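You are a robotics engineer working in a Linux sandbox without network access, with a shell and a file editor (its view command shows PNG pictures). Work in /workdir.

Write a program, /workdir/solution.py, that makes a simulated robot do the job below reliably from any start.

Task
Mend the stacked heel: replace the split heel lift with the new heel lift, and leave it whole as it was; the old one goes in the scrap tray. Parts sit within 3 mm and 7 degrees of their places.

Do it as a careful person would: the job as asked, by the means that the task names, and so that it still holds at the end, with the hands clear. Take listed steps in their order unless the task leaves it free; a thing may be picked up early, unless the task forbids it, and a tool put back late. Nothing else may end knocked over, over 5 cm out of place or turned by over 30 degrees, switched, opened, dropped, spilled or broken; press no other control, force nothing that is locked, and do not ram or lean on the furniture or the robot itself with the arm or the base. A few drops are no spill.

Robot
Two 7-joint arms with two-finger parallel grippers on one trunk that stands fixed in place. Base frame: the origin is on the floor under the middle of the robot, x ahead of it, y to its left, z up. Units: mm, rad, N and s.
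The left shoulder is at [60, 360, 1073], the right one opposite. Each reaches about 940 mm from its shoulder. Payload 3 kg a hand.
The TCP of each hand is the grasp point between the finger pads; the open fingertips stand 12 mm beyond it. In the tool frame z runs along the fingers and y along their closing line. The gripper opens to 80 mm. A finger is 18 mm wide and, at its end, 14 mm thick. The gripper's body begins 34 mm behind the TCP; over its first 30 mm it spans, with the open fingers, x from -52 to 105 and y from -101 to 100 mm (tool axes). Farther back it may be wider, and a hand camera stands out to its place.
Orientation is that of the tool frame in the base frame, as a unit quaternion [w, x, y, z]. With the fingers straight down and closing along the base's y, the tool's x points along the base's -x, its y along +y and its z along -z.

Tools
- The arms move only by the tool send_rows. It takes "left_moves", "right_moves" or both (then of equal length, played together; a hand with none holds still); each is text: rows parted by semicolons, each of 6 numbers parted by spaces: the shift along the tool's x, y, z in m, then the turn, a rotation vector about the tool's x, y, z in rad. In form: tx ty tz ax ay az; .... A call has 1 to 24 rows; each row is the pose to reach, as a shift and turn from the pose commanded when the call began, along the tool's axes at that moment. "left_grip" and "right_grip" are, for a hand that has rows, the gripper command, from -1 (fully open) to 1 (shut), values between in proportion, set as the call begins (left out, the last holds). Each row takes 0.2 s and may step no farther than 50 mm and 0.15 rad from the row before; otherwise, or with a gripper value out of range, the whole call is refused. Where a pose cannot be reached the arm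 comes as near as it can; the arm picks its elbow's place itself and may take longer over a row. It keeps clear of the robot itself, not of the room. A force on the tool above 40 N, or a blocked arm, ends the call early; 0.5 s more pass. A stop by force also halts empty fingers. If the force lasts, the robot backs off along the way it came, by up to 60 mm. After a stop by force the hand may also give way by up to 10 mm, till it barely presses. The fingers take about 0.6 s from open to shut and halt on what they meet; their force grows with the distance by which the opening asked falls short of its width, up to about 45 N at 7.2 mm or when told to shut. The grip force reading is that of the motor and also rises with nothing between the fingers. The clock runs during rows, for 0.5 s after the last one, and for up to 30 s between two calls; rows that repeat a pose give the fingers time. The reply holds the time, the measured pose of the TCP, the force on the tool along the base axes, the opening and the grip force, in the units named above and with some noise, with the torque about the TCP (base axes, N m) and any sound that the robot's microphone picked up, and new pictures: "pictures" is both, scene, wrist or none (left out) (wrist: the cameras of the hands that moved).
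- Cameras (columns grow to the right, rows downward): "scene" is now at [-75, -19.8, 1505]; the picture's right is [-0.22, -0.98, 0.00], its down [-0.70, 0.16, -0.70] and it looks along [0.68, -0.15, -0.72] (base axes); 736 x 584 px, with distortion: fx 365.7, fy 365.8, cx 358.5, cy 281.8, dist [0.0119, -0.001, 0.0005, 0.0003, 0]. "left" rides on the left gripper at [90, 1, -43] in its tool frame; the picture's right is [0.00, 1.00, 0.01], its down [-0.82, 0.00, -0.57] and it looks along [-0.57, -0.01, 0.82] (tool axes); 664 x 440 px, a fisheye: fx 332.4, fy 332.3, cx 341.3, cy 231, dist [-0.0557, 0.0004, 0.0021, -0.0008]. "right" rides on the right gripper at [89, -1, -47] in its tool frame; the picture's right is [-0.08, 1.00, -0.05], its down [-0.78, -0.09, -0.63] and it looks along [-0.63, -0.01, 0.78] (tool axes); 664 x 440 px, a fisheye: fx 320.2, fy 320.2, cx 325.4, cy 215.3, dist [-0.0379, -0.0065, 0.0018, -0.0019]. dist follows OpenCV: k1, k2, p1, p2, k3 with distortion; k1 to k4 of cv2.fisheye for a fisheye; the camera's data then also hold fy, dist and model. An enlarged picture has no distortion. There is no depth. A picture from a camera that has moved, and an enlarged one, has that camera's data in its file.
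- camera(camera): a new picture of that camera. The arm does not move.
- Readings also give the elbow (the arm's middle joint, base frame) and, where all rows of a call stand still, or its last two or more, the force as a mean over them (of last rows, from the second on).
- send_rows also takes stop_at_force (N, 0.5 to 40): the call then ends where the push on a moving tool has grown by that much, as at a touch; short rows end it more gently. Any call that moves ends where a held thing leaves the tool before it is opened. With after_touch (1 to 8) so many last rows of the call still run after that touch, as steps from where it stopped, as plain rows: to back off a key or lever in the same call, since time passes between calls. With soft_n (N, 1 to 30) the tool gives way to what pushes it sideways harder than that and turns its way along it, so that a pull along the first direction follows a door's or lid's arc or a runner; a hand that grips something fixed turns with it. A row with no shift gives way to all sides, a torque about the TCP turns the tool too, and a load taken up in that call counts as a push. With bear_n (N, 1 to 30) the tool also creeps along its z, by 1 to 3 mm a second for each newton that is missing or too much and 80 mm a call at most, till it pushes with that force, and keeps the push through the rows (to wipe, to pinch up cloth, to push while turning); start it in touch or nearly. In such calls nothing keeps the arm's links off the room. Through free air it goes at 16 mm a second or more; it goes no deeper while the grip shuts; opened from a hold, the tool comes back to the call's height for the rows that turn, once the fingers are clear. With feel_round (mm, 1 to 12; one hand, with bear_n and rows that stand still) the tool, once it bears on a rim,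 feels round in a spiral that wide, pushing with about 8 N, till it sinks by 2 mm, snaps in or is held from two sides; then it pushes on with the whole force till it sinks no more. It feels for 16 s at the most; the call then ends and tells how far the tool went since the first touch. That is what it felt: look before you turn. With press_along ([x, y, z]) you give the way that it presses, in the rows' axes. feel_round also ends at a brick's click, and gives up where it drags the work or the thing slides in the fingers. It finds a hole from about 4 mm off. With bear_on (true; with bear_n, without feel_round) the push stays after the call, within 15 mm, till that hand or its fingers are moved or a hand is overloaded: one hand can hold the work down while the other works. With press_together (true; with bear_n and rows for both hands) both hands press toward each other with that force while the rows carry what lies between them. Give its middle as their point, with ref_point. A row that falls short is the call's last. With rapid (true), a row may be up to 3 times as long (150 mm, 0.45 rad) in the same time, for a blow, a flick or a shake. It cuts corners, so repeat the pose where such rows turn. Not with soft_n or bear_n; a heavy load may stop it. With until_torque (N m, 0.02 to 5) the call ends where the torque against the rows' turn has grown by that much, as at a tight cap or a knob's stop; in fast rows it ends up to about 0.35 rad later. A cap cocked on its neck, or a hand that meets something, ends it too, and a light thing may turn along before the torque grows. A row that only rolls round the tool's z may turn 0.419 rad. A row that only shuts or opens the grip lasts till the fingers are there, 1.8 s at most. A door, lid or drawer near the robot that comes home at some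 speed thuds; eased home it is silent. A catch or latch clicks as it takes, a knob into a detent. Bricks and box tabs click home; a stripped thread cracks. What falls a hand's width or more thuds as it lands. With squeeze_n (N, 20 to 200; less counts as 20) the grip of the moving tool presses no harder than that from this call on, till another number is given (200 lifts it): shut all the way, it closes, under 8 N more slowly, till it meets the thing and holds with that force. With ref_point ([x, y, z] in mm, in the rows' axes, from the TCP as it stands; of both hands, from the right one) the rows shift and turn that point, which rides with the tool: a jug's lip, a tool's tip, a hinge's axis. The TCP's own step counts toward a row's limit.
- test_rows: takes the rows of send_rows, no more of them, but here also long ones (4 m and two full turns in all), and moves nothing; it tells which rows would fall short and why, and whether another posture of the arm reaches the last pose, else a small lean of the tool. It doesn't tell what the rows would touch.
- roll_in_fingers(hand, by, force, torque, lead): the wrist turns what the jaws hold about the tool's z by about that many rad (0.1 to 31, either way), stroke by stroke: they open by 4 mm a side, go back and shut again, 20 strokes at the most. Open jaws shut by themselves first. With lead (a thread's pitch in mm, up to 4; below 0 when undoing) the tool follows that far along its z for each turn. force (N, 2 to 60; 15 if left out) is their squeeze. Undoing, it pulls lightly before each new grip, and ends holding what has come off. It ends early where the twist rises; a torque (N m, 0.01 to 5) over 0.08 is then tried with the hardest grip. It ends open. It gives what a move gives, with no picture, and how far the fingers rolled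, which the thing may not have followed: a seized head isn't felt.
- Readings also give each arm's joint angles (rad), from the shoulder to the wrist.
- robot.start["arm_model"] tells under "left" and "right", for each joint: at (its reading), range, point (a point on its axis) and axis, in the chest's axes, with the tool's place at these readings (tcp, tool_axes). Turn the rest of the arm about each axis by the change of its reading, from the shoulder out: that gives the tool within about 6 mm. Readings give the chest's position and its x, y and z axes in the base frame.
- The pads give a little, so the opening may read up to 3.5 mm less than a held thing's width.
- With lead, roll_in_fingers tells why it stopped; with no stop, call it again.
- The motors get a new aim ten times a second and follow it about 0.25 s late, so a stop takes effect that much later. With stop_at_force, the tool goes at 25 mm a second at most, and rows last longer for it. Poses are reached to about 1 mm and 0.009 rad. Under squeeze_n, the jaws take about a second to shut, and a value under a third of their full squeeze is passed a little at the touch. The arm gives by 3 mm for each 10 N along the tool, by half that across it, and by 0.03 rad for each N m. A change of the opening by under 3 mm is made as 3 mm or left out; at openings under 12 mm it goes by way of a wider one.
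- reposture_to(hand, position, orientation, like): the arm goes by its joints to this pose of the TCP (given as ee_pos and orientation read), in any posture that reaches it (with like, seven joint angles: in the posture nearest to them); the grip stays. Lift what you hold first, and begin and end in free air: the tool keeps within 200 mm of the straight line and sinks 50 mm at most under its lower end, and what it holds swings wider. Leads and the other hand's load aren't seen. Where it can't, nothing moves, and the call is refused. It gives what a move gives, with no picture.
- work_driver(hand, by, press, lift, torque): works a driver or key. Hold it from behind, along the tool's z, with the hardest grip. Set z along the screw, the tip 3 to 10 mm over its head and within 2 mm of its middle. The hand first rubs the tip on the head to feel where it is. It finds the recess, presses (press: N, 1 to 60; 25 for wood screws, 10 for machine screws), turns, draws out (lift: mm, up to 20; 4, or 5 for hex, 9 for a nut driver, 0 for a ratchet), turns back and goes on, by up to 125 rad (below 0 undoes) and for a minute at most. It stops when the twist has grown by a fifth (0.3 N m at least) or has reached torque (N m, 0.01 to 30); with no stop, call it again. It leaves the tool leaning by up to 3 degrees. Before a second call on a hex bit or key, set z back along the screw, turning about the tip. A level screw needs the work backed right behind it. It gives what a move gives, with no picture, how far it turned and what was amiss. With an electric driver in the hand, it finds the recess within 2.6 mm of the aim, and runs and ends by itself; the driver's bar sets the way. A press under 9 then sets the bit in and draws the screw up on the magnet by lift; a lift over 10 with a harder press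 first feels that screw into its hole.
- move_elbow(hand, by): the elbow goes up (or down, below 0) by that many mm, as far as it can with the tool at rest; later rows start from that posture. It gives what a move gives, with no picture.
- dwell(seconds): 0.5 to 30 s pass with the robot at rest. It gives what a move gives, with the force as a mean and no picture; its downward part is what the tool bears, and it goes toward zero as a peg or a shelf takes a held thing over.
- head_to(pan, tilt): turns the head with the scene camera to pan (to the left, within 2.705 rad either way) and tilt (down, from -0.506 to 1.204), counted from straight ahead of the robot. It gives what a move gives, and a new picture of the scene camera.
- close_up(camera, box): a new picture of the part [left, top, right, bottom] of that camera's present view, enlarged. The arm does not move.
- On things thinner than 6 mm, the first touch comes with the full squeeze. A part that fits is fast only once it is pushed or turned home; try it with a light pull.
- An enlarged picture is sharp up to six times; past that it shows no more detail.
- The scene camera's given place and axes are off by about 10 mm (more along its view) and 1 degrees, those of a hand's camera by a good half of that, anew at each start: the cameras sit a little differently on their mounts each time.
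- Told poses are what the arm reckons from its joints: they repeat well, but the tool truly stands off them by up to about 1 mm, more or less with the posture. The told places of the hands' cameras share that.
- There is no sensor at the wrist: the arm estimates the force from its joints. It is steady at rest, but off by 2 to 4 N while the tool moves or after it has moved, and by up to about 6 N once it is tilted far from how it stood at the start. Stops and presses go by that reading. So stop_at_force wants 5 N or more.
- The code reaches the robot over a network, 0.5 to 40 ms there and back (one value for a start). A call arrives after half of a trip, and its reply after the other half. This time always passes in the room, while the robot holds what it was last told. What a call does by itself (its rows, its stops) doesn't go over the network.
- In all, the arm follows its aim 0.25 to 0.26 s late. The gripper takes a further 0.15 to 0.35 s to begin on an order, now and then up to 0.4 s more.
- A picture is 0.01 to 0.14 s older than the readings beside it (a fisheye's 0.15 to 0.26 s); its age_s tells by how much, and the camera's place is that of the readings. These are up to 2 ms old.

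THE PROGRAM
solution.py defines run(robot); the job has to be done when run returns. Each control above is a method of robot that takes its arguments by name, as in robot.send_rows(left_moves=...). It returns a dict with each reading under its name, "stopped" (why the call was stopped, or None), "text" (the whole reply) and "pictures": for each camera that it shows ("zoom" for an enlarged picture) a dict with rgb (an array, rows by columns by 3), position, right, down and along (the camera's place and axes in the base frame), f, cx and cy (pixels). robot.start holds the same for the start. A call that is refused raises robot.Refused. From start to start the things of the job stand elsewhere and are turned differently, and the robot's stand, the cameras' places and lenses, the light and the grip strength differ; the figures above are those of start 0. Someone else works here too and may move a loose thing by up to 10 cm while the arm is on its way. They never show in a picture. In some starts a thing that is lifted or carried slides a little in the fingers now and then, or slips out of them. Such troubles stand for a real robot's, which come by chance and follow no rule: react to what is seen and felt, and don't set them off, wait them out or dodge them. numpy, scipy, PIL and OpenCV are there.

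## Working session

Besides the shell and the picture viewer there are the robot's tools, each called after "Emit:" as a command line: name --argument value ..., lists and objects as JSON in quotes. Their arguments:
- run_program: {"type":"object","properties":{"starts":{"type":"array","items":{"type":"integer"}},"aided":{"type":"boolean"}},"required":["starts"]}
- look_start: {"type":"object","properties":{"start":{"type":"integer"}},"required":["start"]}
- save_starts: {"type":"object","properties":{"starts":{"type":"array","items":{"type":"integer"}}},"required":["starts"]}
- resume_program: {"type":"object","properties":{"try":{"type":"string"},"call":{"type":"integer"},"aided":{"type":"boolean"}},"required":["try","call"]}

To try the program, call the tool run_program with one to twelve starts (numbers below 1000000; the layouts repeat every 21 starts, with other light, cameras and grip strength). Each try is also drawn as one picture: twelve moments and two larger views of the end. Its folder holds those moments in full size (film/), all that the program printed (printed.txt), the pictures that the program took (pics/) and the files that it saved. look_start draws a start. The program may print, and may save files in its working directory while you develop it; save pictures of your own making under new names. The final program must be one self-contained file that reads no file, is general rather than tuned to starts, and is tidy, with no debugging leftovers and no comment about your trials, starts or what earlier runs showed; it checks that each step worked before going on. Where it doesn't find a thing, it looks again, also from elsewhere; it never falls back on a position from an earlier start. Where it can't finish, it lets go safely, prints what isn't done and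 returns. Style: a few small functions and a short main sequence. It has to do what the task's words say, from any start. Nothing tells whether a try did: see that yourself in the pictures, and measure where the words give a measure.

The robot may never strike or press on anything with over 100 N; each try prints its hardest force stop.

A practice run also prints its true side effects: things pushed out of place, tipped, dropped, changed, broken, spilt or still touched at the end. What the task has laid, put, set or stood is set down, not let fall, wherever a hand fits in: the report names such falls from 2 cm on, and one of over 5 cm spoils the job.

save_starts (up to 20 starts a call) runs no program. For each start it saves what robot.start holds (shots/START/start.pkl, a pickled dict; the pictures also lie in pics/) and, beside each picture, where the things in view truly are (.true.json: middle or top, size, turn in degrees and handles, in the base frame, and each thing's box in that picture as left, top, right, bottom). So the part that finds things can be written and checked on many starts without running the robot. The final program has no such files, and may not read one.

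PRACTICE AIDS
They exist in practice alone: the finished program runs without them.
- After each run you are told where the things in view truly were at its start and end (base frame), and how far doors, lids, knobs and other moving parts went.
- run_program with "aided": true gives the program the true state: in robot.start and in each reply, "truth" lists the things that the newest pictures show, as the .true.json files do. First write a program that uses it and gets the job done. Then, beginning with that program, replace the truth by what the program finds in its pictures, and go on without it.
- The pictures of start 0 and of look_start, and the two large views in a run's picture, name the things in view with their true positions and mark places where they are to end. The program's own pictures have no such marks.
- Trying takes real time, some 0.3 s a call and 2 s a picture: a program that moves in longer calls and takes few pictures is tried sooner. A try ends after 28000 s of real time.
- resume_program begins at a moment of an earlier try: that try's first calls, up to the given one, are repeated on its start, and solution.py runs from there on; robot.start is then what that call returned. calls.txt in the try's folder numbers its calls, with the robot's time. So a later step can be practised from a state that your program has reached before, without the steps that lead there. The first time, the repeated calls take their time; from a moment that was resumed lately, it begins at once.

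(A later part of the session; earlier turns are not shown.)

```bash
cd /workdir && cat p1.py
```

```text
"""Mend a stacked heel: unstack it down to the split lift, scrap that one, and restack with the new lift.

Poses are 4 x 4 matrices in the base frame (mm). A layer's frame lies on its narrow face, midway between
its two holes, with x toward the flat breast and z out of that face.
"""
from contextlib import suppress
from dataclasses import dataclass
from functools import cached_property
from itertools import chain, product

import cv2
import numpy as np
from numpy.linalg import inv, norm
from scipy import ndimage
from scipy.optimize import least_squares
from scipy.spatial.transform import Rotation

# ---------------------------------------------------------------- geometry

THICK = 10.0
BREAST = 26.0
HOLE_X = 11.0
TIP_LEVEL = 4
HEEL_HEIGHT = 155.0
PINS_BELOW_TOP = 2.0
REST_HEIGHT = 14.0
TRAY = np.array([125.0, 105.0, 26.0])
TRAY_FLOOR = 4.0
FINGERTIP = 12.0
UP = np.array([0.0, 0.0, 1.0])


def pose(xyz=(0, 0, 0), yaw=0.0, pitch=0.0, roll=0.0):
    out = np.eye(4)
    out[:3, :3] = Rotation.from_euler("ZYX", [yaw, pitch, roll]).as_matrix()
    out[:3, 3] = xyz
    return out


def twist(steps):
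    """Poses from shifts and rotation vectors (... x 6)."""
    steps = np.array(steps, float)
    out = np.tile(np.eye(4), steps.shape[:-1] + (1, 1))
    out[..., :3, :3] = Rotation.from_rotvec(steps[..., 3:]).as_matrix()
    out[..., :3, 3] = steps[..., :3]
    return out


def untwist(frame):
    return np.r_[frame[:3, 3], Rotation.from_matrix(frame[:3, :3]).as_rotvec()]


def apply(frame, points):
    return points @ np.swapaxes(frame[..., :3, :3], -1, -2) + frame[..., None, :3, 3]


def yaw_of(frame):
    return np.arctan2(frame[1, 0], frame[0, 0])


def raised(frame, height):
    return pose(height * UP) @ frame


def close(first, second, shift, turn):
    step = untwist(inv(first) @ second)
    return norm(step[:3]) < shift and norm(step[3:]) < turn


def wrap(angle):
    return (angle + np.pi) % (2 * np.pi) - np.pi


def grid(*axes):
    return np.stack(np.meshgrid(*axes, indexing="ij"), -1).reshape(-1, len(axes)).astype(float)


def span(reach, step):
    return np.arange(-round(reach / step), round(reach / step) + 1) * step


def turned_over(place):
    """The frame on a layer's other face."""
    return place @ pose(-THICK * UP, roll=np.pi)


def upper_face(place):
    return place if place[2, 2] > 0 else turned_over(place)


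def levelled(place):
    return pose(place[:3, 3], yaw_of(place), roll=np.pi * (place[2, 2] < 0))


# ---------------------------------------------------------------- edge models
# A model is an array of edge samples: point, tangent, and the normals of the two faces that meet there.

def edge(points, tangents, first, second):
    return np.stack(np.broadcast_arrays(points, tangents, first, second), 1).astype(float)


def width(level):
    return 58.0 - 2.6 * level


def length(level):
    return 59.0 - 2.0 * level


def outline(level, z, face=None):
    """The heel's D-shaped section at this level."""
    radius = width(level) / 2
    centre = BREAST - length(level) + radius
    angles = np.radians(np.linspace(94, 266, 26))
    normals = [(np.cos(a), np.sin(a), 0) for a in angles]
    points = [(centre + (radius - 0.1) * x, (radius - 0.1) * y, z) for x, y, _ in normals]
    for side in (-1, 1):
        points += [(x, side * radius, z) for x in np.linspace(centre + 1, BREAST - 1.5, 10)]
        normals += [(0, side, 0)] * 10
    points += [(BREAST, y, z) for y in np.linspace(1.5 - radius, radius - 1.5, 18)]
    normals = np.array(normals + [(1, 0, 0)] * 18, float)
    wall = normals + np.outer(np.interp(normals[:, 0], [-1, 0, 1], [0.2, 0.13, 0]), UP)
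    return edge(np.array(points), np.cross(UP, normals), wall, wall if face is None else face)


def holes(z, face):
    angles = np.linspace(0, 2 * np.pi, 12, endpoint=False)
    rays = np.c_[np.cos(angles), np.sin(angles), 0 * angles]
    return np.concatenate([edge(radius * rays + (x, 0, z) - depth * face, np.cross(UP, rays), face, face)
                           for x in (-HOLE_X, HOLE_X) for radius, depth in ((3.8, 0), (2.8, 1))])


def ribs():
    halves = [18.5] * 5 + [16.5, 12.0]
    points = [(BREAST - 7 - 6 * k + side, half * part, 0.4)
              for k, half in enumerate(halves) for side in (-1, 1) for part in (-0.8, 0, 0.8)]
    ends = [(BREAST - 7 - 6 * k, half * side, 0.4) for k, half in enumerate(halves) for side in (-1, 1)]
    return np.concatenate([edge(np.array(points), (0, 1, 0), UP, UP), edge(np.array(ends), (1, 0, 0), UP, UP)])


def layer_model(level):
    marks = [ribs()] if level == TIP_LEVEL else [holes(0, UP), outline(level + 0.4, -THICK / 2)]
    return np.concatenate([outline(level + 1, 0, UP), outline(level, -THICK, -UP), holes(-THICK, -UP), *marks])


def stack_model(top):
    """The heel up to the layer `top`, in that layer's frame."""
    seams = [outline(level - 0.2 * (level % 1), THICK * (level - top - 1)) for level in np.arange(0.5, top, 0.5)]
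    return np.concatenate([layer_model(top), *seams])


def tray_model():
    """The tray's silhouette: the foot of a wall that faces the camera, the rim of any other."""
    sides = []
    for quarter in range(4):
        out, along = pose(yaw=quarter * np.pi / 2)[:3, :2].T
        rim = out * TRAY / 2 + np.outer(span(abs(along @ TRAY) / 2 - 10, 4), along)
        sides += [edge(rim, along, UP - 8 * out, UP - 8 * out), edge(rim - TRAY[2] * UP, along, out, out)]
    return np.concatenate(sides)


def visible(model, place, view):
    sight = (inv(place) @ view.camera)[:3, 3] - model[:, 0]
    facing = np.einsum("nkj,nj->nk", model[:, 2:], sight) / norm(sight, axis=1)[:, None]
    return model[facing.max(1) > 0.12]


# ---------------------------------------------------------------- pictures

DARK = 20.0


class View:
    """A picture with its camera; `fix` corrects the camera's told pose and `white` its colour cast."""

    def __init__(self, picture, fix=np.eye(4), white=1.0):
        self.picture, self.white = picture, white
        self.told = pose(picture["position"])
        axes = np.column_stack([picture[k] for k in ("right", "down", "along")])
        self.told[:3, :3] = Rotation.from_matrix(axes).as_matrix()
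        self.camera = self.told @ fix
        self.size = np.array(picture["rgb"].shape[1::-1])

    @cached_property
    def tone(self):
        return np.log(cv2.GaussianBlur(np.asarray(self.picture["rgb"], np.float32), (0, 0), 0.7) + DARK)

    def project(self, points, camera=None):
        x, y, z = np.moveaxis(apply(inv(self.camera if camera is None else camera), points), -1, 0)
        lens, k = self.picture, self.picture.get("dist")
        if lens.get("model") == "fisheye":
            radius = np.hypot(x, y) + 1e-9
            angle = np.arctan2(radius, z)
            scale = angle * np.polyval([*k[::-1], 1], np.minimum(angle, 1.3) ** 2) / radius
            x, y = x * scale, y * scale
        else:
            x, y = x / np.maximum(z, 1), y / np.maximum(z, 1)
        return np.stack([lens["f"] * x + lens["cx"], lens.get("fy", lens["f"]) * y + lens["cy"]], -1)

    def pixels_per_mm(self, point):
        return self.picture["f"] / max(apply(inv(self.camera), point[None])[0, 2], 1)

    def inside(self, pixels):
        return ((pixels >= 2) & (pixels <= self.size - 3)).all(-1)

    def tones_at(self, points):
        return sample(self.tone, self.project(points))

    def warmth_at(self, points):
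        """Red against blue, from -1 to 1, whatever the brightness."""
        rgb = (np.exp(self.tones_at(points)) - DARK) / self.white
        return (rgb[..., 0] - rgb[..., 2]) / (rgb.sum(-1) + DARK)

    def cast(self):
        """The usual colour of the picture's bright parts."""
        rgb = self.picture["rgb"].reshape(-1, 3).astype(float)
        bright = rgb[rgb.min(1) >= np.percentile(rgb.min(1), 70)]
        return np.median(bright / bright.mean(1, keepdims=True), 0)

    def from_above(self, centre, reach, step):
        """The picture redrawn as a map of the level plane through `centre`."""
        ticks = span(reach, step)
        points = centre + np.stack([*np.meshgrid(ticks, -ticks), np.zeros((len(ticks),) * 2)], -1)
        pixels = self.project(points)
        rgb = np.asarray(self.picture["rgb"], np.float32)
        rgb = cv2.GaussianBlur(rgb, (0, 0), np.clip(0.4 * step * self.pixels_per_mm(centre), 0.3, 5))
        x, y, height = (self.camera[:3, 3] - points[0, 0]) / step
        return View(dict(rgb=sample(rgb, pixels) * self.inside(pixels)[..., None], position=self.camera[:3, 3],
                         right=(1, 0, 0), down=(0, -1, 0), along=-UP, f=height, cx=x, cy=-y)), points

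    def edge_field(self, blur):
        """Each pixel's edge direction, as a doubled angle whose length levels off at 1."""
        gx, gy = (cv2.Sobel(self.tone, -1, *order, scale=1 / 8) for order in ((1, 0), (0, 1)))
        tensor = np.dstack([(gy * gy - gx * gx).sum(2), -2 * (gx * gy).sum(2), (gx * gx + gy * gy).sum(2)])
        tensor = cv2.GaussianBlur(tensor, (0, 0), blur)
        strength = tensor[..., 2:]
        grain = np.percentile(np.r_[strength[strength > 1e-9], 0], 30)
        return tensor[..., :2] / (strength + np.float32(2 * grain + 4e-5 / blur))


def sample(image, pixels):
    flat = np.clip(pixels, -9, 9999).astype(np.float32).reshape(-1, pixels.shape[-2], 2)
    parts = [cv2.remap(image, flat[k:k + 30000], None, cv2.INTER_LINEAR, borderMode=cv2.BORDER_REPLICATE)
             for k in range(0, len(flat), 30000)]
    return np.concatenate(parts).reshape(pixels.shape[:-1] + image.shape[2:])


# ---------------------------------------------------------------- fitting models to pictures

def drawn(view, model, places):
    """Pixels and unit directions of a model's edges."""
    pixels = view.project(apply(places, model[:, 0]))
    along = view.project(apply(places, model[:, 0] + 0.1 * model[:, 1])) - pixels
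    return pixels, along / (norm(along, axis=-1, keepdims=True) + 1e-12)


def doubled(directions):
    x, y = np.moveaxis(directions, -1, 0)
    return np.stack([x * x - y * y, 2 * x * y], -1)


def candidates(view, model, centre, reach, count, step=1.5):
    """The best (score, pose) matches of a model's upper face on the level plane through `centre`."""
    face = model[model[:, 3, 2] == 1]
    half = int(norm(face[:, 0], axis=1).max() / step) + 2
    plan, points = view.from_above(centre, reach + half * step, step)
    field = plan.edge_field(0.8).astype(np.float32)
    yaws, scores = np.radians(np.arange(0, 360, 5)), []
    for yaw in yaws:
        turned = face[:, :2] @ pose(yaw=yaw)[:2, :3].T * (1, -1)
        columns, rows = np.rint(turned[:, 0] / step + half).astype(int).T
        template = np.zeros((2 * half + 1, 2 * half + 1, 2), np.float32)
        np.add.at(template, (rows, columns), doubled(turned[:, 1]) / len(face))
        scores.append(cv2.matchTemplate(field, template, cv2.TM_CCORR))
    best, turn = np.max(scores, 0), np.argmax(scores, 0)
    peaks = sorted(zip(*np.nonzero(best == ndimage.maximum_filter(best, int(20 / step)))), key=lambda p: -best[p])
    return [(best[r, c], pose(points[r + half, c + half], yaws[turn[r, c]])) for r, c in peaks[:count]]


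def best_places(view, model, places, blur, count=1):
    """Distinct ones of these similar poses at which the model's edges agree best with the picture."""
    middle = places[len(places) // 2]
    model = visible(model, middle, view)
    field = view.edge_field(max(blur * view.pixels_per_mm(middle[:3, 3]), 0.8))
    scores = []
    for batch in np.array_split(places, len(places) // 2000 + 1):
        pixels, along = drawn(view, model, batch)
        scores.append(((sample(field, pixels) * doubled(along)).sum(-1) * view.inside(pixels)).mean(-1))
    ranked, best = places[np.argsort(-np.concatenate(scores))], []
    while len(ranked) and len(best) < count:
        best.append(ranked[0])
        marks = apply(ranked, model[::12, 0])
        ranked = ranked[norm(marks - marks[0], axis=-1).max(1) > 4 * blur]
    return best


def edge_matches(view, model, place, reach):
    """For each visible model point: the picture's edge next to it, the normal there (mm per pixel), the gap in mm."""
    model = visible(model, place, view)
    pixels, along = drawn(view, model, place)
    across = along[:, ::-1] * (1, -1)
    scale = view.pixels_per_mm(place[:3, 3])
    ticks = span(max(reach * scale, 1.5) + 3, 0.5)
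    probes = pixels[:, None] + ticks[:, None] * across[:, None]
    profile = np.mean([sample(view.tone, probes + side * scale * along[:, None]) for side in span(0.5, 0.25)], 0)
    slope = np.sqrt(ndimage.gaussian_filter1d((np.gradient(profile, 0.5, axis=1) ** 2).sum(-1), 0.45 * scale, axis=1))
    before, middle, after = slope[:, :-2], slope[:, 1:-1], slope[:, 2:]
    peak = (middle > before) & (middle >= after) & (middle > 0.004 + 1.5 * np.percentile(slope, 20))
    merit = peak * np.sqrt(middle) * np.exp(-0.5 * (ticks[1:-1] / max(0.6 * reach * scale, 1)) ** 2)
    at = np.arange(len(model)), merit.argmax(1)
    bend = np.minimum(before[at] - 2 * middle[at] + after[at], -1e-9)
    gap = ticks[1:-1][at[1]] + 0.25 * (before[at] - after[at]) / bend
    gap[~(peak[at] & view.inside(pixels))] = np.nan
    return model[:, 0], pixels + gap[:, None] * across, across / scale, gap / scale


def misfit(view, matches, place, camera=None):
    points, pixels, normals, gaps = matches
    return ((view.project(apply(place, points), camera) - pixels) * normals).sum(1)[np.isfinite(gaps)]


def support(view, model, place):
    """The share of the model's visible edges that the picture bears out."""
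    gaps = edge_matches(view, model, place, 0.5)[3]
    return np.mean(np.abs(gaps) < max(0.3, 0.8 / view.pixels_per_mm(place[:3, 3])))


def refine(view, model, place, free=(0, 1, 2, 5)):
    """Fit the pose along these of its own six axes."""
    axes = np.eye(6)[list(free)] * (1, 1, 1, 0.03, 0.03, 0.03)
    for reach in (2.0, 1.4, 1.0, 0.7, 0.5):
        matches = edge_matches(view, model, place, reach)
        step = least_squares(lambda x: np.r_[misfit(view, matches, place @ twist(x @ axes)), 0.01 * x],
                             np.zeros(len(free)), loss="cauchy", f_scale=reach / 4, max_nfev=12).x
        place = place @ twist(step @ axes)
    return place


def best_fit(view, model, guesses, free=(0, 1, 2, 5)):
    """(support, pose) of the best refined guess."""
    places = [refine(view, model, guess, free) for guess in guesses]
    return max(((support(view, model, place), place) for place in places), key=lambda fit: fit[0])


def fit_flat(view, model, centres, reach):
    """(support, pose) of a model that lies level near one of these points."""
    found = sorted((c for centre in centres for c in candidates(view, model, centre, reach, 1, 1.0)),
                   key=lambda c: -c[0])
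    return best_fit(view, model, [place @ pose((x, 0, 0)) for _, place in found[:3] for x in (0, -6, 6)])


def fit_loose(view, model, place):
    """(support, pose) of a layer that lies about there: as expected if that fits, else leaning or upside down."""
    near = place @ twist(grid(span(4, 1), span(4, 1), span(2, 2), [0], [0], span(0.08, 0.04)))
    fits = [best_fit(view, model, [place, *best_places(view, model, near, 0.5, 3)])]
    leans = twist(grid(span(4.5, 1.5), span(4.5, 1.5), [0], span(0.5, 0.125), span(0.5, 0.125), span(0.16, 0.08)))
    for face, doubt in ((place, 0.07), (turned_over(place), 0.12)):
        if max(fit for fit, _ in fits) < 0.78:
            fit, found = best_fit(view, model, best_places(view, model, face @ leans, 0.7, 6), range(6))
            fits.append((fit - doubt, found))
    print("#   fits", [round(f, 2) for f, _ in fits])
    return max(fits, key=lambda fit: fit[0])


def fit_camera(views, places, model, height):
    """The camera's correction and the thing's pose that reconcile several views of one level thing."""
    def unpack(x):
        return twist(x[:6] * (1, 1, 1, 0.01, 0.01, 0.01)), places[0] @ pose(x[6:9], 0.01 * x[9])

    def anchor(x):
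        return np.r_[0.02 * x[:6], 30 * (unpack(x)[1][2, 3] - height)]

    def pose_errors(x):
        fix, place = unpack(x)
        errors = [untwist(inv(place) @ v.told @ fix @ inv(v.camera) @ p) for v, p in zip(views, places)]
        return np.r_[(np.array(errors) * (1, 1, 1, 10, 10, 50)).ravel(), anchor(x)]

    def edge_errors(x):
        fix, place = unpack(x)
        return np.concatenate([*(misfit(v, m, place, v.told @ fix) for v, m in zip(views, matches)), anchor(x)])

    matches = [edge_matches(v, model, refine(v, model, p, range(6)), 0.5) for v, p in zip(views, places)]
    x = least_squares(pose_errors, np.zeros(10), loss="soft_l1").x
    x = least_squares(edge_errors, x, loss="soft_l1").x
    return *unpack(x), np.abs(pose_errors(x)[:-7]).max()


def crack_marks(view, heel):
    """For each lift, how dark the darkest upright mark is that crosses its side."""
    dips = []
    for level in np.arange(0.25, TIP_LEVEL, 0.5):
        side = np.sign((inv(heel) @ view.camera)[1, 3]) * width(level) / 2
        line = grid(np.arange(-9, BREAST - 2, 0.2), [side], [THICK * (level - TIP_LEVEL - 1)])
        light = view.tones_at(apply(heel, line)).mean(1)
        dips.append((ndimage.median_filter(light, 41, mode="nearest") - light).max())
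    return np.reshape(dips, (-1, 2)).min(1)
```

```bash
cd /workdir && cat p2.py
```

```text
# ---------------------------------------------------------------- the bench

HAND_BODY = np.concatenate([grid((-22, 22), span(104, 26), [36]), grid((-32, 32), span(104, 26), (85, 140)),
                            grid((-108, -75), (-16, 16), (30, 65)), grid([53], (-18, 18), (45, 90)),
                            grid((-46, 46), [0], (110, 160))])
LOADED_HAND = np.concatenate([HAND_BODY, grid(span(32, 16), span(28, 14), [-15]), grid([0], (-42, 42), [-12])])
SHOE_DISCS = np.array([(-5, 38), (25, 38), (55, 38), (85, 44), (105, 44), (125, 45), (150, 42), (178, 34)])
TALLEST = 200.0
CLUTTER = 110.0
BLOCKED = 1000


class Bench:
    """A map of the bench top: where it is bare, where it ends, and how tall the things on it may be."""
    STEP, REACH = 2.5, 700

    def __init__(self, heel):
        self.centre = heel[:3, 3] - HEEL_HEIGHT * UP
        self.height = self.centre[2]
        self.shoe = apply(heel, grid(SHOE_DISCS[:, 0], [0], [0]))
        self.bare, self.tops, self.lines, self.bumps = False, TALLEST, 0, []
        self.points = self.front = None

    def add(self, view, hand, loaded):
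        plan, self.points = view.from_above(self.centre, self.REACH, self.STEP)
        rays = self.points - view.camera[:3, 3]
        limit = apply(hand, np.array([[-45.0 if loaded else -16.0, 0, -16]]))[0] - view.camera[:3, 3]
        seen = (rays @ np.cross(hand[:3, 1], limit) > 0) & (norm(rays, axis=2) < -1.6 * rays[..., 2])
        seen &= ndimage.minimum_filter(plan.picture["rgb"].max(2), 5) > 0
        light = plan.tone.mean(2)
        rough = cv2.morphologyEx(plan.tone, cv2.MORPH_GRADIENT, np.ones((3, 3))).max(2)
        even = seen & (rough < 0.06)
        shade = plan.tone - np.median(plan.tone[even & (light >= np.percentile(light[even], 60))], 0)
        plain = seen & (rough < 0.13) & (np.ptp(shade, axis=2) < 0.15) & (shade.mean(2) > -0.6)
        labels = ndimage.label(ndimage.binary_opening(plain, iterations=3))[0]
        bare = (labels > 0) & (np.bincount(labels.ravel())[labels] * self.STEP ** 2 > 20000)
        self.bare = np.where(seen, bare, self.bare)
        self.lines |= cv2.Canny(np.uint8(60 * (light - np.log(DARK))), 25, 50) * seen
        for z in np.arange(0, TALLEST, 12):
            looked_through = sample(np.float32(bare), plan.project(self.points + z * UP)) > 0.5
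            self.tops = np.minimum(self.tops, np.where(looked_through, z, TALLEST))

    def find_front(self):
        """The front edge is the longest straight line that runs between the shoe and the robot."""
        found = cv2.HoughLines(self.lines, 1, np.radians(0.25), 50)
        for distance, angle in [] if found is None else found.reshape(-1, 2):
            normal = np.array([np.cos(angle), -np.sin(angle), 0])
            offset = normal @ self.points[0, 0] + distance * self.STEP
            normal, offset = normal * np.sign(offset), abs(offset)
            if normal @ self.centre - offset > 90 and normal @ self.centre > 0.7 * norm(self.centre[:2]):
                self.front = normal, offset
                self.tops[self.depth(self.points) < 25] = 0
                return True
        return False

    def depth(self, points):
        """How far behind the front edge."""
        return points @ self.front[0] - self.front[1]

    def read(self, chart, points):
        return sample(np.float32(chart), (points - self.points[0, 0])[..., :2] / (self.STEP, -self.STEP))

    def at_back(self):
        """The part behind the shoe, where things stand whose tops may pass for bare bench."""
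        return self.depth(self.points) > self.depth(self.centre) + 60

    def room(self):
        """For each map point, the distance to the nearest thing or edge."""
        return ndimage.distance_transform_edt(self.bare & (self.depth(self.points) > 0) & ~self.at_back()) * self.STEP

    def beside_shoe(self, points):
        return (norm(points[..., None, :2] - self.shoe[:, :2], axis=-1) - SHOE_DISCS[:, 1]).min(-1)

    def crowding(self, hands):
        """A cost for each hand pose: a little for space not seen empty, a lot for the shoe, the bench or a past bump."""
        points = apply(np.array(hands), HAND_BODY)
        heights = points[..., 2] - self.height
        gap = np.minimum(np.maximum(self.beside_shoe(points), heights - HEEL_HEIGHT), 2 * (heights - 3)).min(-1)
        bumps = sum(norm((points - apply(bump, HAND_BODY))[..., :2], axis=2).max(1) < 30 for bump in self.bumps)
        unseen = (self.read(self.tops, points) > heights).sum(-1)
        return 3 * unseen + np.maximum(25 - gap, 0) + 100 * bumps + BLOCKED * (gap < 3)

    def intrusion(self, hands):
        """How deep each hand pose reaches into things that no view has seen past, the shoe aside."""
        solid = ndimage.binary_dilation((self.tops == TALLEST) & (self.beside_shoe(self.points) > 25), iterations=4)
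        points = apply(hands, HAND_BODY)
        depths = self.read(ndimage.distance_transform_edt(solid) * self.STEP, points)
        return (depths * (points[..., 2] < self.height + CLUTTER)).max(-1)

    def carry_heights(self, hands):
        """How low a loaded hand may pass through each of these poses."""
        tops = np.max([self.tops, HEEL_HEIGHT * (self.beside_shoe(self.points) < 0), CLUTTER * self.at_back()], 0)
        points = apply(hands, LOADED_HAND)
        needed = (self.read(ndimage.maximum_filter(tops, 13), points) - points[..., 2]).max(1) + hands[:, 2, 3]
        return self.height + np.clip(needed + 15, 55, HEEL_HEIGHT + 32)


# ---------------------------------------------------------------- an arm

class Miss(Exception):
    """A step did not work; it may be tried again."""


TOOL_TO_HAND = pose(pitch=np.pi)
FOLDED, STRETCHED = 218.0, 683.0


def spaced(track, step):
    """A track of hand coordinates, cut into steps that fit into one row each."""
    change = np.diff(track, axis=0)
    turn = norm(change[:, 3:6], axis=1) + np.abs(change[:, 6])
    rows = np.r_[0, np.cumsum(np.maximum(norm(change[:, :3], axis=1) / step, turn / 0.13) + 1e-6)]
    ticks = np.linspace(0, rows[-1], int(rows[-1]) + 2)
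    return np.column_stack([np.interp(ticks, rows, column) for column in track.T])


def poses(track):
    return twist(track[:, :6]) @ twist(np.outer(track[:, 6], np.eye(6)[5]))


class Arm:
    """One arm with its camera. The hand's frame is the tool's, turned over: z up the wrist, x away from the camera."""

    def __init__(self, robot, side):
        self.robot, self.side, self.reply = robot, side, robot.start
        self.shoulder = np.add(robot.start["chest position"], robot.start["arm_model"][side]["point"][0])
        self.mid_turn = np.pi / 4 if side == "right" else -np.pi / 4
        self.lens = View(robot.start["pictures"][side])
        self.mount = inv(self.hand) @ self.lens.told
        self.fix, self.white, self.calibrated = np.eye(4), 1.0, False
        self.aim, self.grip, self.shut = self.hand, None, False

    @property
    def hand(self):
        tool = pose(self.reply[f"{self.side}_ee_pos"])
        tool[:3, :3] = Rotation.from_quat(np.roll(self.reply[f"{self.side}_orientation"], -1)).as_matrix()
        return tool @ TOOL_TO_HAND

    @property
    def opening(self):
        return self.reply[f"{self.side}_grip_width"]

    @property
    def loaded(self):
        return self.shut and self.opening > 6 and self.reply[f"{self.side}_grip_force"] > 5

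    def bearing(self, point):
        return np.arctan2(point[1] - self.shoulder[1], point[0] - self.shoulder[0])

    def distance(self, point):
        return norm(point[:2] - self.shoulder[:2])

    def polar(self, bearing, radius, z):
        return pose((*self.shoulder[:2], z), bearing) @ pose((radius, 0, 0))

    def toward(self, point, z, short=0.0, farthest=735.0):
        """An easy pose at this height that faces the point, over it or short of it."""
        return self.polar(self.bearing(point), np.clip(self.distance(point) - short, 320, farthest), z)

    def slack(self, hand):
        """How far within the arm's reach this pose lies; below 0 where the arm or the wrist's turn falls short."""
        flange = (hand[:3, 3] - self.shoulder) @ hand[:3, :3] + 207 * UP
        turn = np.arctan2(flange[1], flange[0])
        if abs(wrap(turn + self.mid_turn)) > 2.8:
            return -1.0
        wrist = hand[:3, :3] @ (flange - (88 * np.cos(turn), 88 * np.sin(turn), 0))
        return min(STRETCHED - norm(wrist), norm(wrist[:2]) - FOLDED)

    def coordinates(self, hand):
        """A pose as its place, its lean and its turn, the last within the range that the wrist's stops allow."""
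        lean = Rotation.align_vectors(hand[:3, 2], UP)[0]
        middle = self.bearing(hand[:3, 3]) + self.mid_turn
        return np.r_[hand[:3, 3], lean.as_rotvec(), middle + wrap(yaw_of(lean.inv().as_matrix() @ hand[:3, :3]) - middle)]

    def line(self, goal):
        return np.array([self.coordinates(self.aim), self.coordinates(goal)])

    def send(self, hands, **options):
        """Play these poses; False if stopped. Rows count from the aim: where the hand is, or lower if it presses."""
        rows = [untwist(TOOL_TO_HAND @ inv(self.aim) @ hand @ TOOL_TO_HAND) / (1e3, 1e3, 1e3, 1, 1, 1) for hand in hands]
        options[f"{self.side}_moves"] = "; ".join(" ".join(f"{value:.5f}" for value in row) for row in rows)
        try:
            self.reply = self.robot.send_rows(**options)
        except self.robot.Refused as why:
            raise Miss(f"a move was refused ({why})") from why
        pressing = self.reply[f"{self.side}_force"][2] > 4 and not self.reply["stopped"]
        self.aim = raised(self.hand, min(hands[-1][2, 3] - self.hand[2, 3], 0) if pressing else 0)
        print("#", self.side, self.reply["t"], show(hands[-1]), "->", show(self.hand), self.reply[f"{self.side}_force"], self.opening, self.reply[f"{self.side}_grip_force"], (self.reply["stopped"] or "")[:75], [l for l in self.reply["text"].split("\n") if "heard" in l or "reach" in l or "felt" in l or "touch" in l])
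        return not self.reply["stopped"]

    def follow(self, track, step, **options):
        """Move along a track of coordinates; False if the hand did not get to its end."""
        hands = poses(np.r_[spaced(track, step)[1:], track[-1:]])
        parts = np.array_split(hands, len(hands) // 23 + 1)
        return all(self.send(part, **options) for part in parts) and close(self.hand, hands[-1], 8, 0.06)

    def go(self, goal, step=35.0, **options):
        return self.follow(self.line(goal), step, **options)

    def move(self, goal, step=35.0, **options):
        self.check(self.go(goal, step, **options))

    def check(self, arrived):
        if not arrived:
            raise Miss(f"the {self.side} hand did not arrive ({self.reply['stopped'] or 'out of reach'})")

    def unwind(self):
        """Take up the first posture again if the shoulder has wound itself toward a stop."""
        joints, position, orientation = (f"{self.side}_{name}" for name in ("joint angles", "ee_pos", "orientation"))
        if abs(self.reply[joints][2]) > 1.5:
            with suppress(self.robot.Refused):
                self.reply = self.robot.reposture_to(hand=self.side, position=self.reply[position],
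                                                     orientation=self.reply[orientation], like=self.robot.start[joints])
            self.aim = self.hand
            print("# unwound", self.reply[joints])

    def rise(self, z):
        if self.hand[2, 3] < z - 5:
            self.move(raised(self.hand, z - self.hand[2, 3]), 25)

    def feel(self, goal, force):
        """Creep toward the goal until the hand is pushed back; gives how far above the goal it stands."""
        self.go(goal, 1.5, stop_at_force=force)
        return self.hand[2, 3] - goal[2, 3]

    def jaws(self, opening, ease=0.0):
        self.shut = opening == 0
        order = {f"{self.side}_grip": 1 - opening / 40}
        if abs(self.opening - opening) > 2 and not self.send([raised(self.hand, ease)] * 4, **order):
            self.send([self.hand] * 4, **order)

    def look(self):
        return View(self.robot.camera(camera=self.side)["pictures"][self.side], self.fix, self.white)

    def look_at(self, point, radius):
        camera = self.hand @ self.mount @ self.fix
        pixel = self.lens.project(point[None], camera)[0]
        half = min(self.lens.picture["f"] * np.arctan2(radius, norm(point - camera[:3, 3])), self.lens.size.min() / 2)
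        pixel = np.clip(pixel, half, self.lens.size - half)
        reply = self.robot.close_up(camera=self.side, box=[int(v) for v in (*(pixel - half), *(pixel + half))])
        return View(reply["pictures"]["zoom"], self.fix, self.white)
```

```bash
cd /workdir && sed -n 1,420p p3.py
```

```text
# ---------------------------------------------------------------- the workshop

GOOD_FIT = 0.58
JAW_PLAY = 10.0
TIGHT = 40
TRIES = 14


@dataclass
class Layer:
    name: str
    level: int
    place: np.ndarray | None = None
    warmth: float | None = None
    laid: bool = False
    tight: bool = False

    @cached_property
    def model(self):
        return layer_model(self.level)


class Shop:
    """The robot and what it knows of the work."""

    def __init__(self, robot):
        head = robot.start["pictures"]["scene"]
        self.last_spot = np.add(head["position"], np.multiply(head["along"], 1050))
        self.arms = [Arm(robot, "right"), Arm(robot, "left")]
        self.main = self.style = self.heel = self.bench = self.tray = None
        self.layers = []

    @property
    def clear_z(self):
        return self.heel[2, 3] + 60

    @property
    def holder(self):
        return next((arm for arm in self.arms if arm.loaded), None)

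    def other(self, arm):
        return next(other for other in self.arms if other is not arm)

    def nearest_arms(self, point):
        return sorted(self.arms, key=lambda arm: arm.distance(point))

    def plain_grip(self, level):
        return grip_pose(level, *self.style)

    def over_heel(self, height):
        return self.heel @ pose(height * UP, yaw_of(self.plain_grip(TIP_LEVEL)))

    def within_tray(self, points):
        """How far inside the middle of the tray's wall these points lie, seen from above."""
        return (TRAY[:2] / 2 - 1.5 - np.abs(apply(inv(self.tray), points)[..., :2])).min(-1)

    def seat(self, level):
        return raised(self.heel, THICK * (level - TIP_LEVEL))

    def reaches(self, arm, hand):
        return arm.slack(hand) > 0 and arm.slack(raised(hand, self.clear_z - hand[2, 3])) > 0

    def stow(self, arm):
        home = arm.polar(-0.25 * arm.mid_turn, 370, arm.shoulder[2] + 30)
        if not close(arm.hand, home, 15, 0.1):
            arm.rise(home[2, 3] - 80)
            arm.go(home, stop_at_force=18)
            arm.unwind()

    def make_room(self, arm, goal):
        if norm(self.other(arm).hand[:2, 3] - goal[:2, 3]) < 450:
            self.stow(self.other(arm))

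    def travel(self, arm, goal):
        """Up, across at a clear height, and down."""
        self.make_room(arm, goal)
        arm.rise(self.clear_z)
        self.attempt(arm, raised(goal, max(self.clear_z - goal[2, 3], 0)), 35)
        if goal[2, 3] < self.clear_z:
            self.descend(arm, goal)

    def carry(self, arm, goal):
        """Across as low as there is room, so that a layer that slips has no long fall, and then down."""
        self.make_room(arm, goal)
        line = arm.line(goal)
        track = spaced(line, 8)
        track[:, 2] = ndimage.maximum_filter1d(self.bench.carry_heights(poses(track)), 3)
        track[:, 2] = ndimage.grey_closing(track[:, 2], 9, mode="nearest")
        track[-1, 2] = max(track[-1, 2], goal[2, 3])
        print("# carry", (track[::3, 2] - self.bench.height).round().astype(int).tolist())
        arm.check(arm.follow(np.r_[line[:1], track], 22))
        self.descend(arm, goal)

    def descend(self, arm, goal):
        self.attempt(arm, goal, 10, stop_at_force=10)

    def attempt(self, arm, goal, step, **options):
        """Move to the goal; one that can't be reached is remembered, to be avoided next time."""
        arrived = arm.go(goal, step, **options)
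        if not arrived and self.bench and (arm.loaded or not arm.shut):
            self.bench.bumps.append(goal)
        arm.check(arrived)

    def recover(self, why):
        print(f"Trying again: {why}")
        for arm in self.arms:
            if arm.shut and not arm.loaded:
                self.last_spot = arm.hand[:3, 3]
                arm.jaws(80)
            if self.heel is not None and arm.hand[2, 3] < self.clear_z - 5:
                arm.go(raised(arm.hand, 35 if arm.loaded else self.clear_z - arm.hand[2, 3]), 15)
            if "out of reach" in str(why) and not arm.loaded:
                with suppress(Miss):
                    self.stow(arm)

    def persist(self, step, *args):
        for _ in range(2):
            try:
                return step(self, *args)
            except Miss as why:
                self.recover(why)
        return step(self, *args)


# ---------------------------------------------------------------- finding the heel

def stripe_rays(view, count):
    """Directions in which the view shows stripes like the heel's: dark over light over red."""
    headings, dips = np.meshgrid(np.arctan2(*view.camera[1::-1, 2]) + span(1.2, 0.003), np.arange(0.2, 1.3, 0.003))
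    rays = np.dstack([np.cos(headings) * np.cos(dips), np.sin(headings) * np.cos(dips), -np.sin(dips)])
    pixels = view.project(view.camera[:3, 3] + rays)
    tone = cv2.blur(sample(view.tone, pixels), (5, 1))
    light, red = tone.mean(2), tone[..., 0] - tone[..., 2]
    score = 0
    for k in (2, 3, 4, 5, 7):
        signs = [light - np.roll(light, k, 0), light - np.roll(light, 2 * k, 0),
                 1.5 * (np.roll(red, -k, 0) - np.roll(red, k, 0)), 3 * (np.roll(red, -k, 0) - np.roll(red, -2 * k, 0))]
        score = np.maximum(score, cv2.blur(np.min(signs, 0), (2 * k, 1)) * view.inside(pixels))
    peaks = (score > 0) & (score == ndimage.maximum_filter(score, 45))
    return rays[peaks][np.argsort(-score[peaks])[:count]]


def spot_heel(shop):
    """The heel's rough pose; the search begins where the head looks."""
    for arm, aside in product(shop.nearest_arms(shop.last_spot), (0.0, -0.4, 0.4, -0.9, 0.9)):
        radius = np.clip(arm.distance(shop.last_spot) - 200, 330, 480 - 100 * abs(aside))
        lookout = arm.polar(arm.bearing(shop.last_spot) + aside, radius, arm.shoulder[2] + 30)
        shop.make_room(arm, lookout)
        arm.move(lookout)
        view = arm.look()
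        for ray in stripe_rays(view, 5):
            centres = view.camera[:3, 3] + np.outer(np.geomspace(200, 750, 28), ray)
            zoom = arm.look_at(centres[14], 85)
            fit, place = fit_flat(zoom, layer_model(TIP_LEVEL), centres + 1.5 * THICK * UP, 50)
            print("# spot", ray.round(2), round(fit, 2), show(place), support(zoom, stack_model(TIP_LEVEL), place))
            if fit > GOOD_FIT and support(zoom, stack_model(TIP_LEVEL), place) > GOOD_FIT:
                return place
    raise Miss("the heel was not found")


def choose_arm(shop):
    """The arm that works at the heel, and its style of grip: if it can, with the camera away from the sole."""
    for arm, style in product(shop.nearest_arms(shop.heel[:3, 3]), ((0, 0.0), (2, 0.15))):
        if shop.reaches(arm, shop.seat(1) @ grip_pose(1, *style)):
            return arm, style
    raise Miss("the heel is out of reach")


def circle_round(shop, arm, model, place):
    """Views of a level thing from several sides, and its pose as each of them has it."""
    views, places = [], []
    for turn, aside, height in ((0, 0, 70), (0, 70, 40), (1.3, 0, 30), (0, -70, 110), (0, 0, 0), (-0.8, 0, 70), (-1.4, 0, 0)):
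        point = place[:3, 3]
        shop.travel(arm, arm.toward(point, shop.clear_z + height) @ pose((0, aside, 0), turn))
        view = arm.look_at(point - THICK * UP, 58 if views else 85)
        depths = span(12, 6) if views else span(48, 8)
        fit, found = fit_flat(view, model, point + np.outer(depths, UP), 35 if views else 60)
        print("# circle", round(fit, 2), show(found))
        if fit > 0.5:
            place = found
            views.append(view)
            places.append(found)
    if len(views) < 5:
        raise Miss(f"the {arm.side} camera had too few good views to be calibrated")
    return views, places


def calibrate(arm, views, places, model, height):
    """Correct the arm's camera so that its views agree; one view may be left out as a misfit."""
    for odd in (None, *range(len(views))):
        kept = [k for k in range(len(views)) if k != odd]
        fix, place, worst = fit_camera([views[k] for k in kept], [places[k] for k in kept], model, height)
        print("# calib", odd, untwist(fix).round(4), show(place), round(worst, 2))
        if worst < 2.5:
            arm.fix, arm.white, arm.calibrated = fix, arm.look().cast(), True
            return place
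    raise Miss(f"the views of the {arm.side} camera do not agree")


def press_top(shop, force=0):
    """Touch the rubber tip with the fingertips and press on it; gives the height of its top."""
    arm = shop.main
    shop.travel(arm, shop.over_heel(45))
    arm.jaws(14)
    touched = arm.feel(shop.over_heel(FINGERTIP - 35), 8) > 2
    if touched and force:
        arm.feel(raised(arm.hand, -28), force)
    height = arm.hand[2, 3] - FINGERTIP
    arm.rise(shop.clear_z)
    arm.jaws(80)
    if not touched:
        raise Miss("the heel was not felt where it was seen")
    return height


def measure_heel(shop):
    """Find the heel, calibrate the working hand's camera on it and tell which lift is split."""
    shop.heel = spot_heel(shop)
    shop.main, shop.style = choose_arm(shop)
    arm, model = shop.main, stack_model(TIP_LEVEL)
    views, places = circle_round(shop, arm, model, shop.heel)
    shop.heel = calibrate(arm, views, places, model, np.median([place[2, 3] for place in places]))
    shop.heel = calibrate(arm, views, places, model, press_top(shop))
    sideways = sorted(zip(views, places), key=lambda seen: -abs(np.divide(*(inv(seen[1]) @ seen[0].camera)[1:3, 3])))
    marks = np.median([crack_marks(view, refine(view, model, place, range(6))) for view, place in sideways[:3]], 0)
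    print("# marks", marks.round(2))
    if marks.max() < 0.08:
        raise Miss("no lift shows a split")
    return int(marks.argmax())


# ---------------------------------------------------------------- finding loose things

def overlook(shop, point, height=60.0):
    """A wide view of the bench round this point, from the side that the shoe hides least."""
    arm, away = shop.main, point - shop.bench.shoe.mean(0)
    pitch = np.interp(arm.distance(point), (720, 860), (0.35, 0))
    above = arm.toward(point + 80 * away / norm(away), shop.clear_z + height, 50, 730 - 200 * pitch)
    shop.travel(arm, above @ pose(pitch=pitch))
    view = arm.look()
    shop.bench.add(view, arm.hand, arm.loaded)
    return view


def sweep(shop, nearer=0.0):
    """A row of points along the bench to both sides of the shoe, or that much nearer to the robot."""
    row = apply(shop.heel, grid(span(400, 200), [0], [-HEEL_HEIGHT]))
    return [shop.main.toward(point, point[2], nearer, 720 - nearer)[:3, 3] for point in row]


def search(shop, point):
    """Views from over this point, and then from ever other places."""
    return (overlook(shop, spot) for spot in (point, *sweep(shop), *sweep(shop, 170)))


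def trays_in(shop, view):
    """(support, pose) of each blue patch in the view that has the tray's outline."""
    centre, model = np.r_[view.camera[:2, 3], shop.bench.height + TRAY[2]], tray_model()
    plan, points = view.from_above(centre, 420, 1.5)
    blue = ndimage.binary_opening(view.warmth_at(points) < -0.09) & view.inside(view.project(points))
    mask = View({**plan.picture, "rgb": 255.0 * np.dstack([ndimage.binary_fill_holes(blue)] * 3)})
    nearby = twist(grid(span(12, 2), span(12, 2), [0], [0], [0], span(0.08, 0.04)))
    for _, place in candidates(mask, model, centre, 340, 3, 2.5):
        if np.mean(view.warmth_at(apply(place, grid(span(55, 5), span(45, 5), [0]))) < -0.09) > 0.5:
            place = best_fit(mask, model, best_places(mask, model, place @ nearby, 2.5, 1), (0, 1, 5))[1]
            yield np.mean(np.abs(edge_matches(mask, model, place, 4)[3]) < 3.5), place


def locate_tray(shop, views):
    """Take the tray to be where views from two places agree that it is; near where it was, one good view will do."""
    seen = [] if shop.tray is None else [(0.9, shop.tray, np.zeros(3))]
    for view in views:
        for fit, place in trays_in(shop, view):
            print("# tray", round(fit, 2), show(place))
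            for old_fit, old_place, eye in seen:
                agree = norm((place - old_place)[:3, 3]) < (120 if old_place is shop.tray and fit > old_fit else 6)
                if agree and min(fit, old_fit) > GOOD_FIT and norm(view.camera[:3, 3] - eye) > 80:
                    shop.tray = place if fit > old_fit else old_place
                    return
            seen.append((fit, place, view.camera[:3, 3]))
    raise Miss("the scrap tray was not found")


def warmth_of(view, place):
    return np.median(view.warmth_at(apply(upper_face(place), grid((-3, 3, 18), (-12, -8, 8, 12), [0]))))


def look_again(arm, layer, place, others=(), enough=GOOD_FIT):
    """The layer's exact pose if it lies about there and its colour is not rather that of one of the others."""
    view = arm.look_at(place[:3, 3], 55)
    fit, found = fit_loose(view, layer.model, place)
    warmth = warmth_of(view, found)
    print("# again", layer.name, round(fit, 2), show(found), round(warmth, 2), layer.warmth and round(layer.warmth, 2))
    if fit < enough:
        return None
    if layer.warmth is None:
        layer.warmth = warmth
    nearest = min((abs(warmth - other.warmth) for other in others if other.warmth is not None), default=1)
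    return found if abs(warmth - layer.warmth) < nearest + 0.05 + 0.2 * abs(layer.warmth) else None


def likely_spots(shop, view, layer):
    """Poses at which the view seems to show the layer, on the bench or higher up: the likeliest first."""
    below = np.r_[view.camera[:2, 3], shop.bench.height + THICK + REST_HEIGHT / 2]
    found = candidates(view, layer.model, below, 350, 10)
    for depth in (-8, 10, 30, 50):
        found += candidates(view, layer.model, shop.heel[:3, 3] - depth * UP, 200, 2)
    print("# cands", [round(float(s), 2) for s, _ in found])
    return [place for score, place in sorted(found, key=lambda c: -c[0]) if score > 0.48]


def layer_in(shop, view, layer):
    """Look for a layer in a wide view just taken, and check each likely spot in an enlarged one."""
    def same(place, other, sight, gap):
        apart = norm(np.cross((place - other)[:3, 3], sight)) / norm(sight)
        return apart < gap and abs(wrap(yaw_of(place) - yaw_of(other))) < 0.13

    def is_new(place):
        others = [other.place for other in shop.layers if other.place is not None]
        sight = (place - view.camera)[:3, 3]
        return not same(place, shop.heel, UP, 18) and not any(same(place, other, sight, 6) for other in others)

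    for spot in [spot for spot in likely_spots(shop, view, layer) if is_new(spot)][:6]:
        found = look_again(shop.main, layer, spot, shop.layers)
        if found is not None and is_new(found) and lowest(found, layer) > shop.bench.height - THICK:
            return found
    return None


def layer_on_heel(shop, layer):
    """The layer's pose if it is on its seat, stuck on the pins or perched on them."""
    shop.travel(shop.main, shop.over_heel(60))
    for level in range(layer.level, TIP_LEVEL + 2):
        found = look_again(shop.main, layer, shop.seat(level), shop.layers)
        if found is not None and (norm(found[:2, 3] - shop.heel[:2, 3]) < 2.5 or found[2, 3] > shop.heel[2, 3] + 3):
            return found
    return None


def locate(shop, layer):
    """The pose of a layer whose place is not known; the search begins where it was lost."""
    on_heel = [layer_on_heel(shop, layer)] if norm(shop.last_spot[:2] - shop.heel[:2, 3]) < 50 else []
    for place in chain(on_heel, (layer_in(shop, view, layer) for view in search(shop, shop.last_spot))):
        if place is not None:
            return place
    raise Miss(f"the {layer.name} was not found")


def look_in_hand(arm, layer):
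    """Measure how the layer sits in the fingers now; `arm.grip` is the hand's pose in the layer's frame."""
    view = arm.look_at((arm.hand @ inv(arm.grip))[:3, 3], 52)
    hand = view.told @ inv(arm.mount)
    fit, found = best_fit(view, layer.model, [hand @ inv(arm.grip)], range(6))
    if fit < 0.8:
        slid = hand @ twist(grid(span(12, 1.5), [0], span(9, 1.5), span(0.2, 0.067), span(0.5, 0.0625), [0])) @ inv(arm.grip)
        fit, found = best_fit(view, layer.model, [found, *best_places(view, layer.model, slid, 0.6, 8)], range(6))
    print("# in hand", layer.name, round(fit, 2), show(inv(found) @ hand), "was", show(arm.grip))
    if fit > GOOD_FIT:
        arm.grip = inv(found) @ hand
    return fit > GOOD_FIT


def survey(shop, new):
    """Map the bench and find the scrap tray and the new lift."""
    shop.bench = Bench(shop.heel)
    views = [overlook(shop, point, 130) for point in sweep(shop)]
    if not shop.bench.find_front():
        raise Miss("the bench's edge was not found")
    print("# front", shop.bench.front, shop.bench.depth(shop.heel[:3, 3]))
    locate_tray(shop, chain(views, search(shop, shop.bench.centre)))
    lifts = [candidates(view, new.model, shop.bench.centre + (THICK + REST_HEIGHT) * UP, 480, 1)[0] for view in views]
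    shop.last_spot = max(lifts, key=lambda found: found[0])[1][:3, 3]
    new.place = locate(shop, new)


# ---------------------------------------------------------------- choosing grips and spots

def grip_pose(level, quarter, pitch):
    """The hand's pose in a layer's frame, with the fingertips just short of the layer's underside."""
    x = BREAST - length(level) / 2 if quarter % 2 else 3.0
    return pose((x, 0, FINGERTIP * np.cos(pitch) + 9 * abs(np.sin(pitch)) - THICK + 1.0), quarter * np.pi / 2, pitch)


def breadth(layer, grip):
    """The layer's size between the jaws."""
    return width(layer.level) if abs(grip[1, 1]) > 0.7 else length(layer.level)


def lowest(place, layer):
    return apply(place, layer.model[:, 0])[:, 2].min()


def fingertips(opening):
    return grid((-9, 9), (-opening / 2 - 14, -opening / 2, opening / 2, opening / 2 + 14), [-FINGERTIP])


def handful(layer, grip):
    """Points of a held layer and of the fingertips that let go of it, in the hand's frame."""
    return np.concatenate([apply(inv(grip), layer.model[:, 0]), fingertips(breadth(layer, grip) + 6)])


def cheapest(options, costs, failure):
    if min(costs, default=BLOCKED) >= BLOCKED:
        raise Miss(failure)
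    print("# cost", round(min(costs), 1), "of", len(costs), failure)
    return options[np.argmin(costs)]


def snags(shop, layer, tips):
    """A cost for fingertips that would land on the tray's wall, on another layer or on anything else."""
    side = np.sign(shop.within_tray(layer.place[None, :3, 3]))
    blocked = (side * shop.within_tray(tips) < 3) & (tips[..., 2] < shop.tray[2, 3] + 3)
    for other in shop.layers:
        if other is not layer and other.place is not None:
            blocked |= (norm(tips[..., :2] - other.place[:2, 3], axis=-1) < 32) & (tips[..., 2] < other.place[2, 3] - 2)
    return 300 * blocked.any(-1) + 2 * shop.bench.read(~shop.bench.bare, tips).sum(-1)
```

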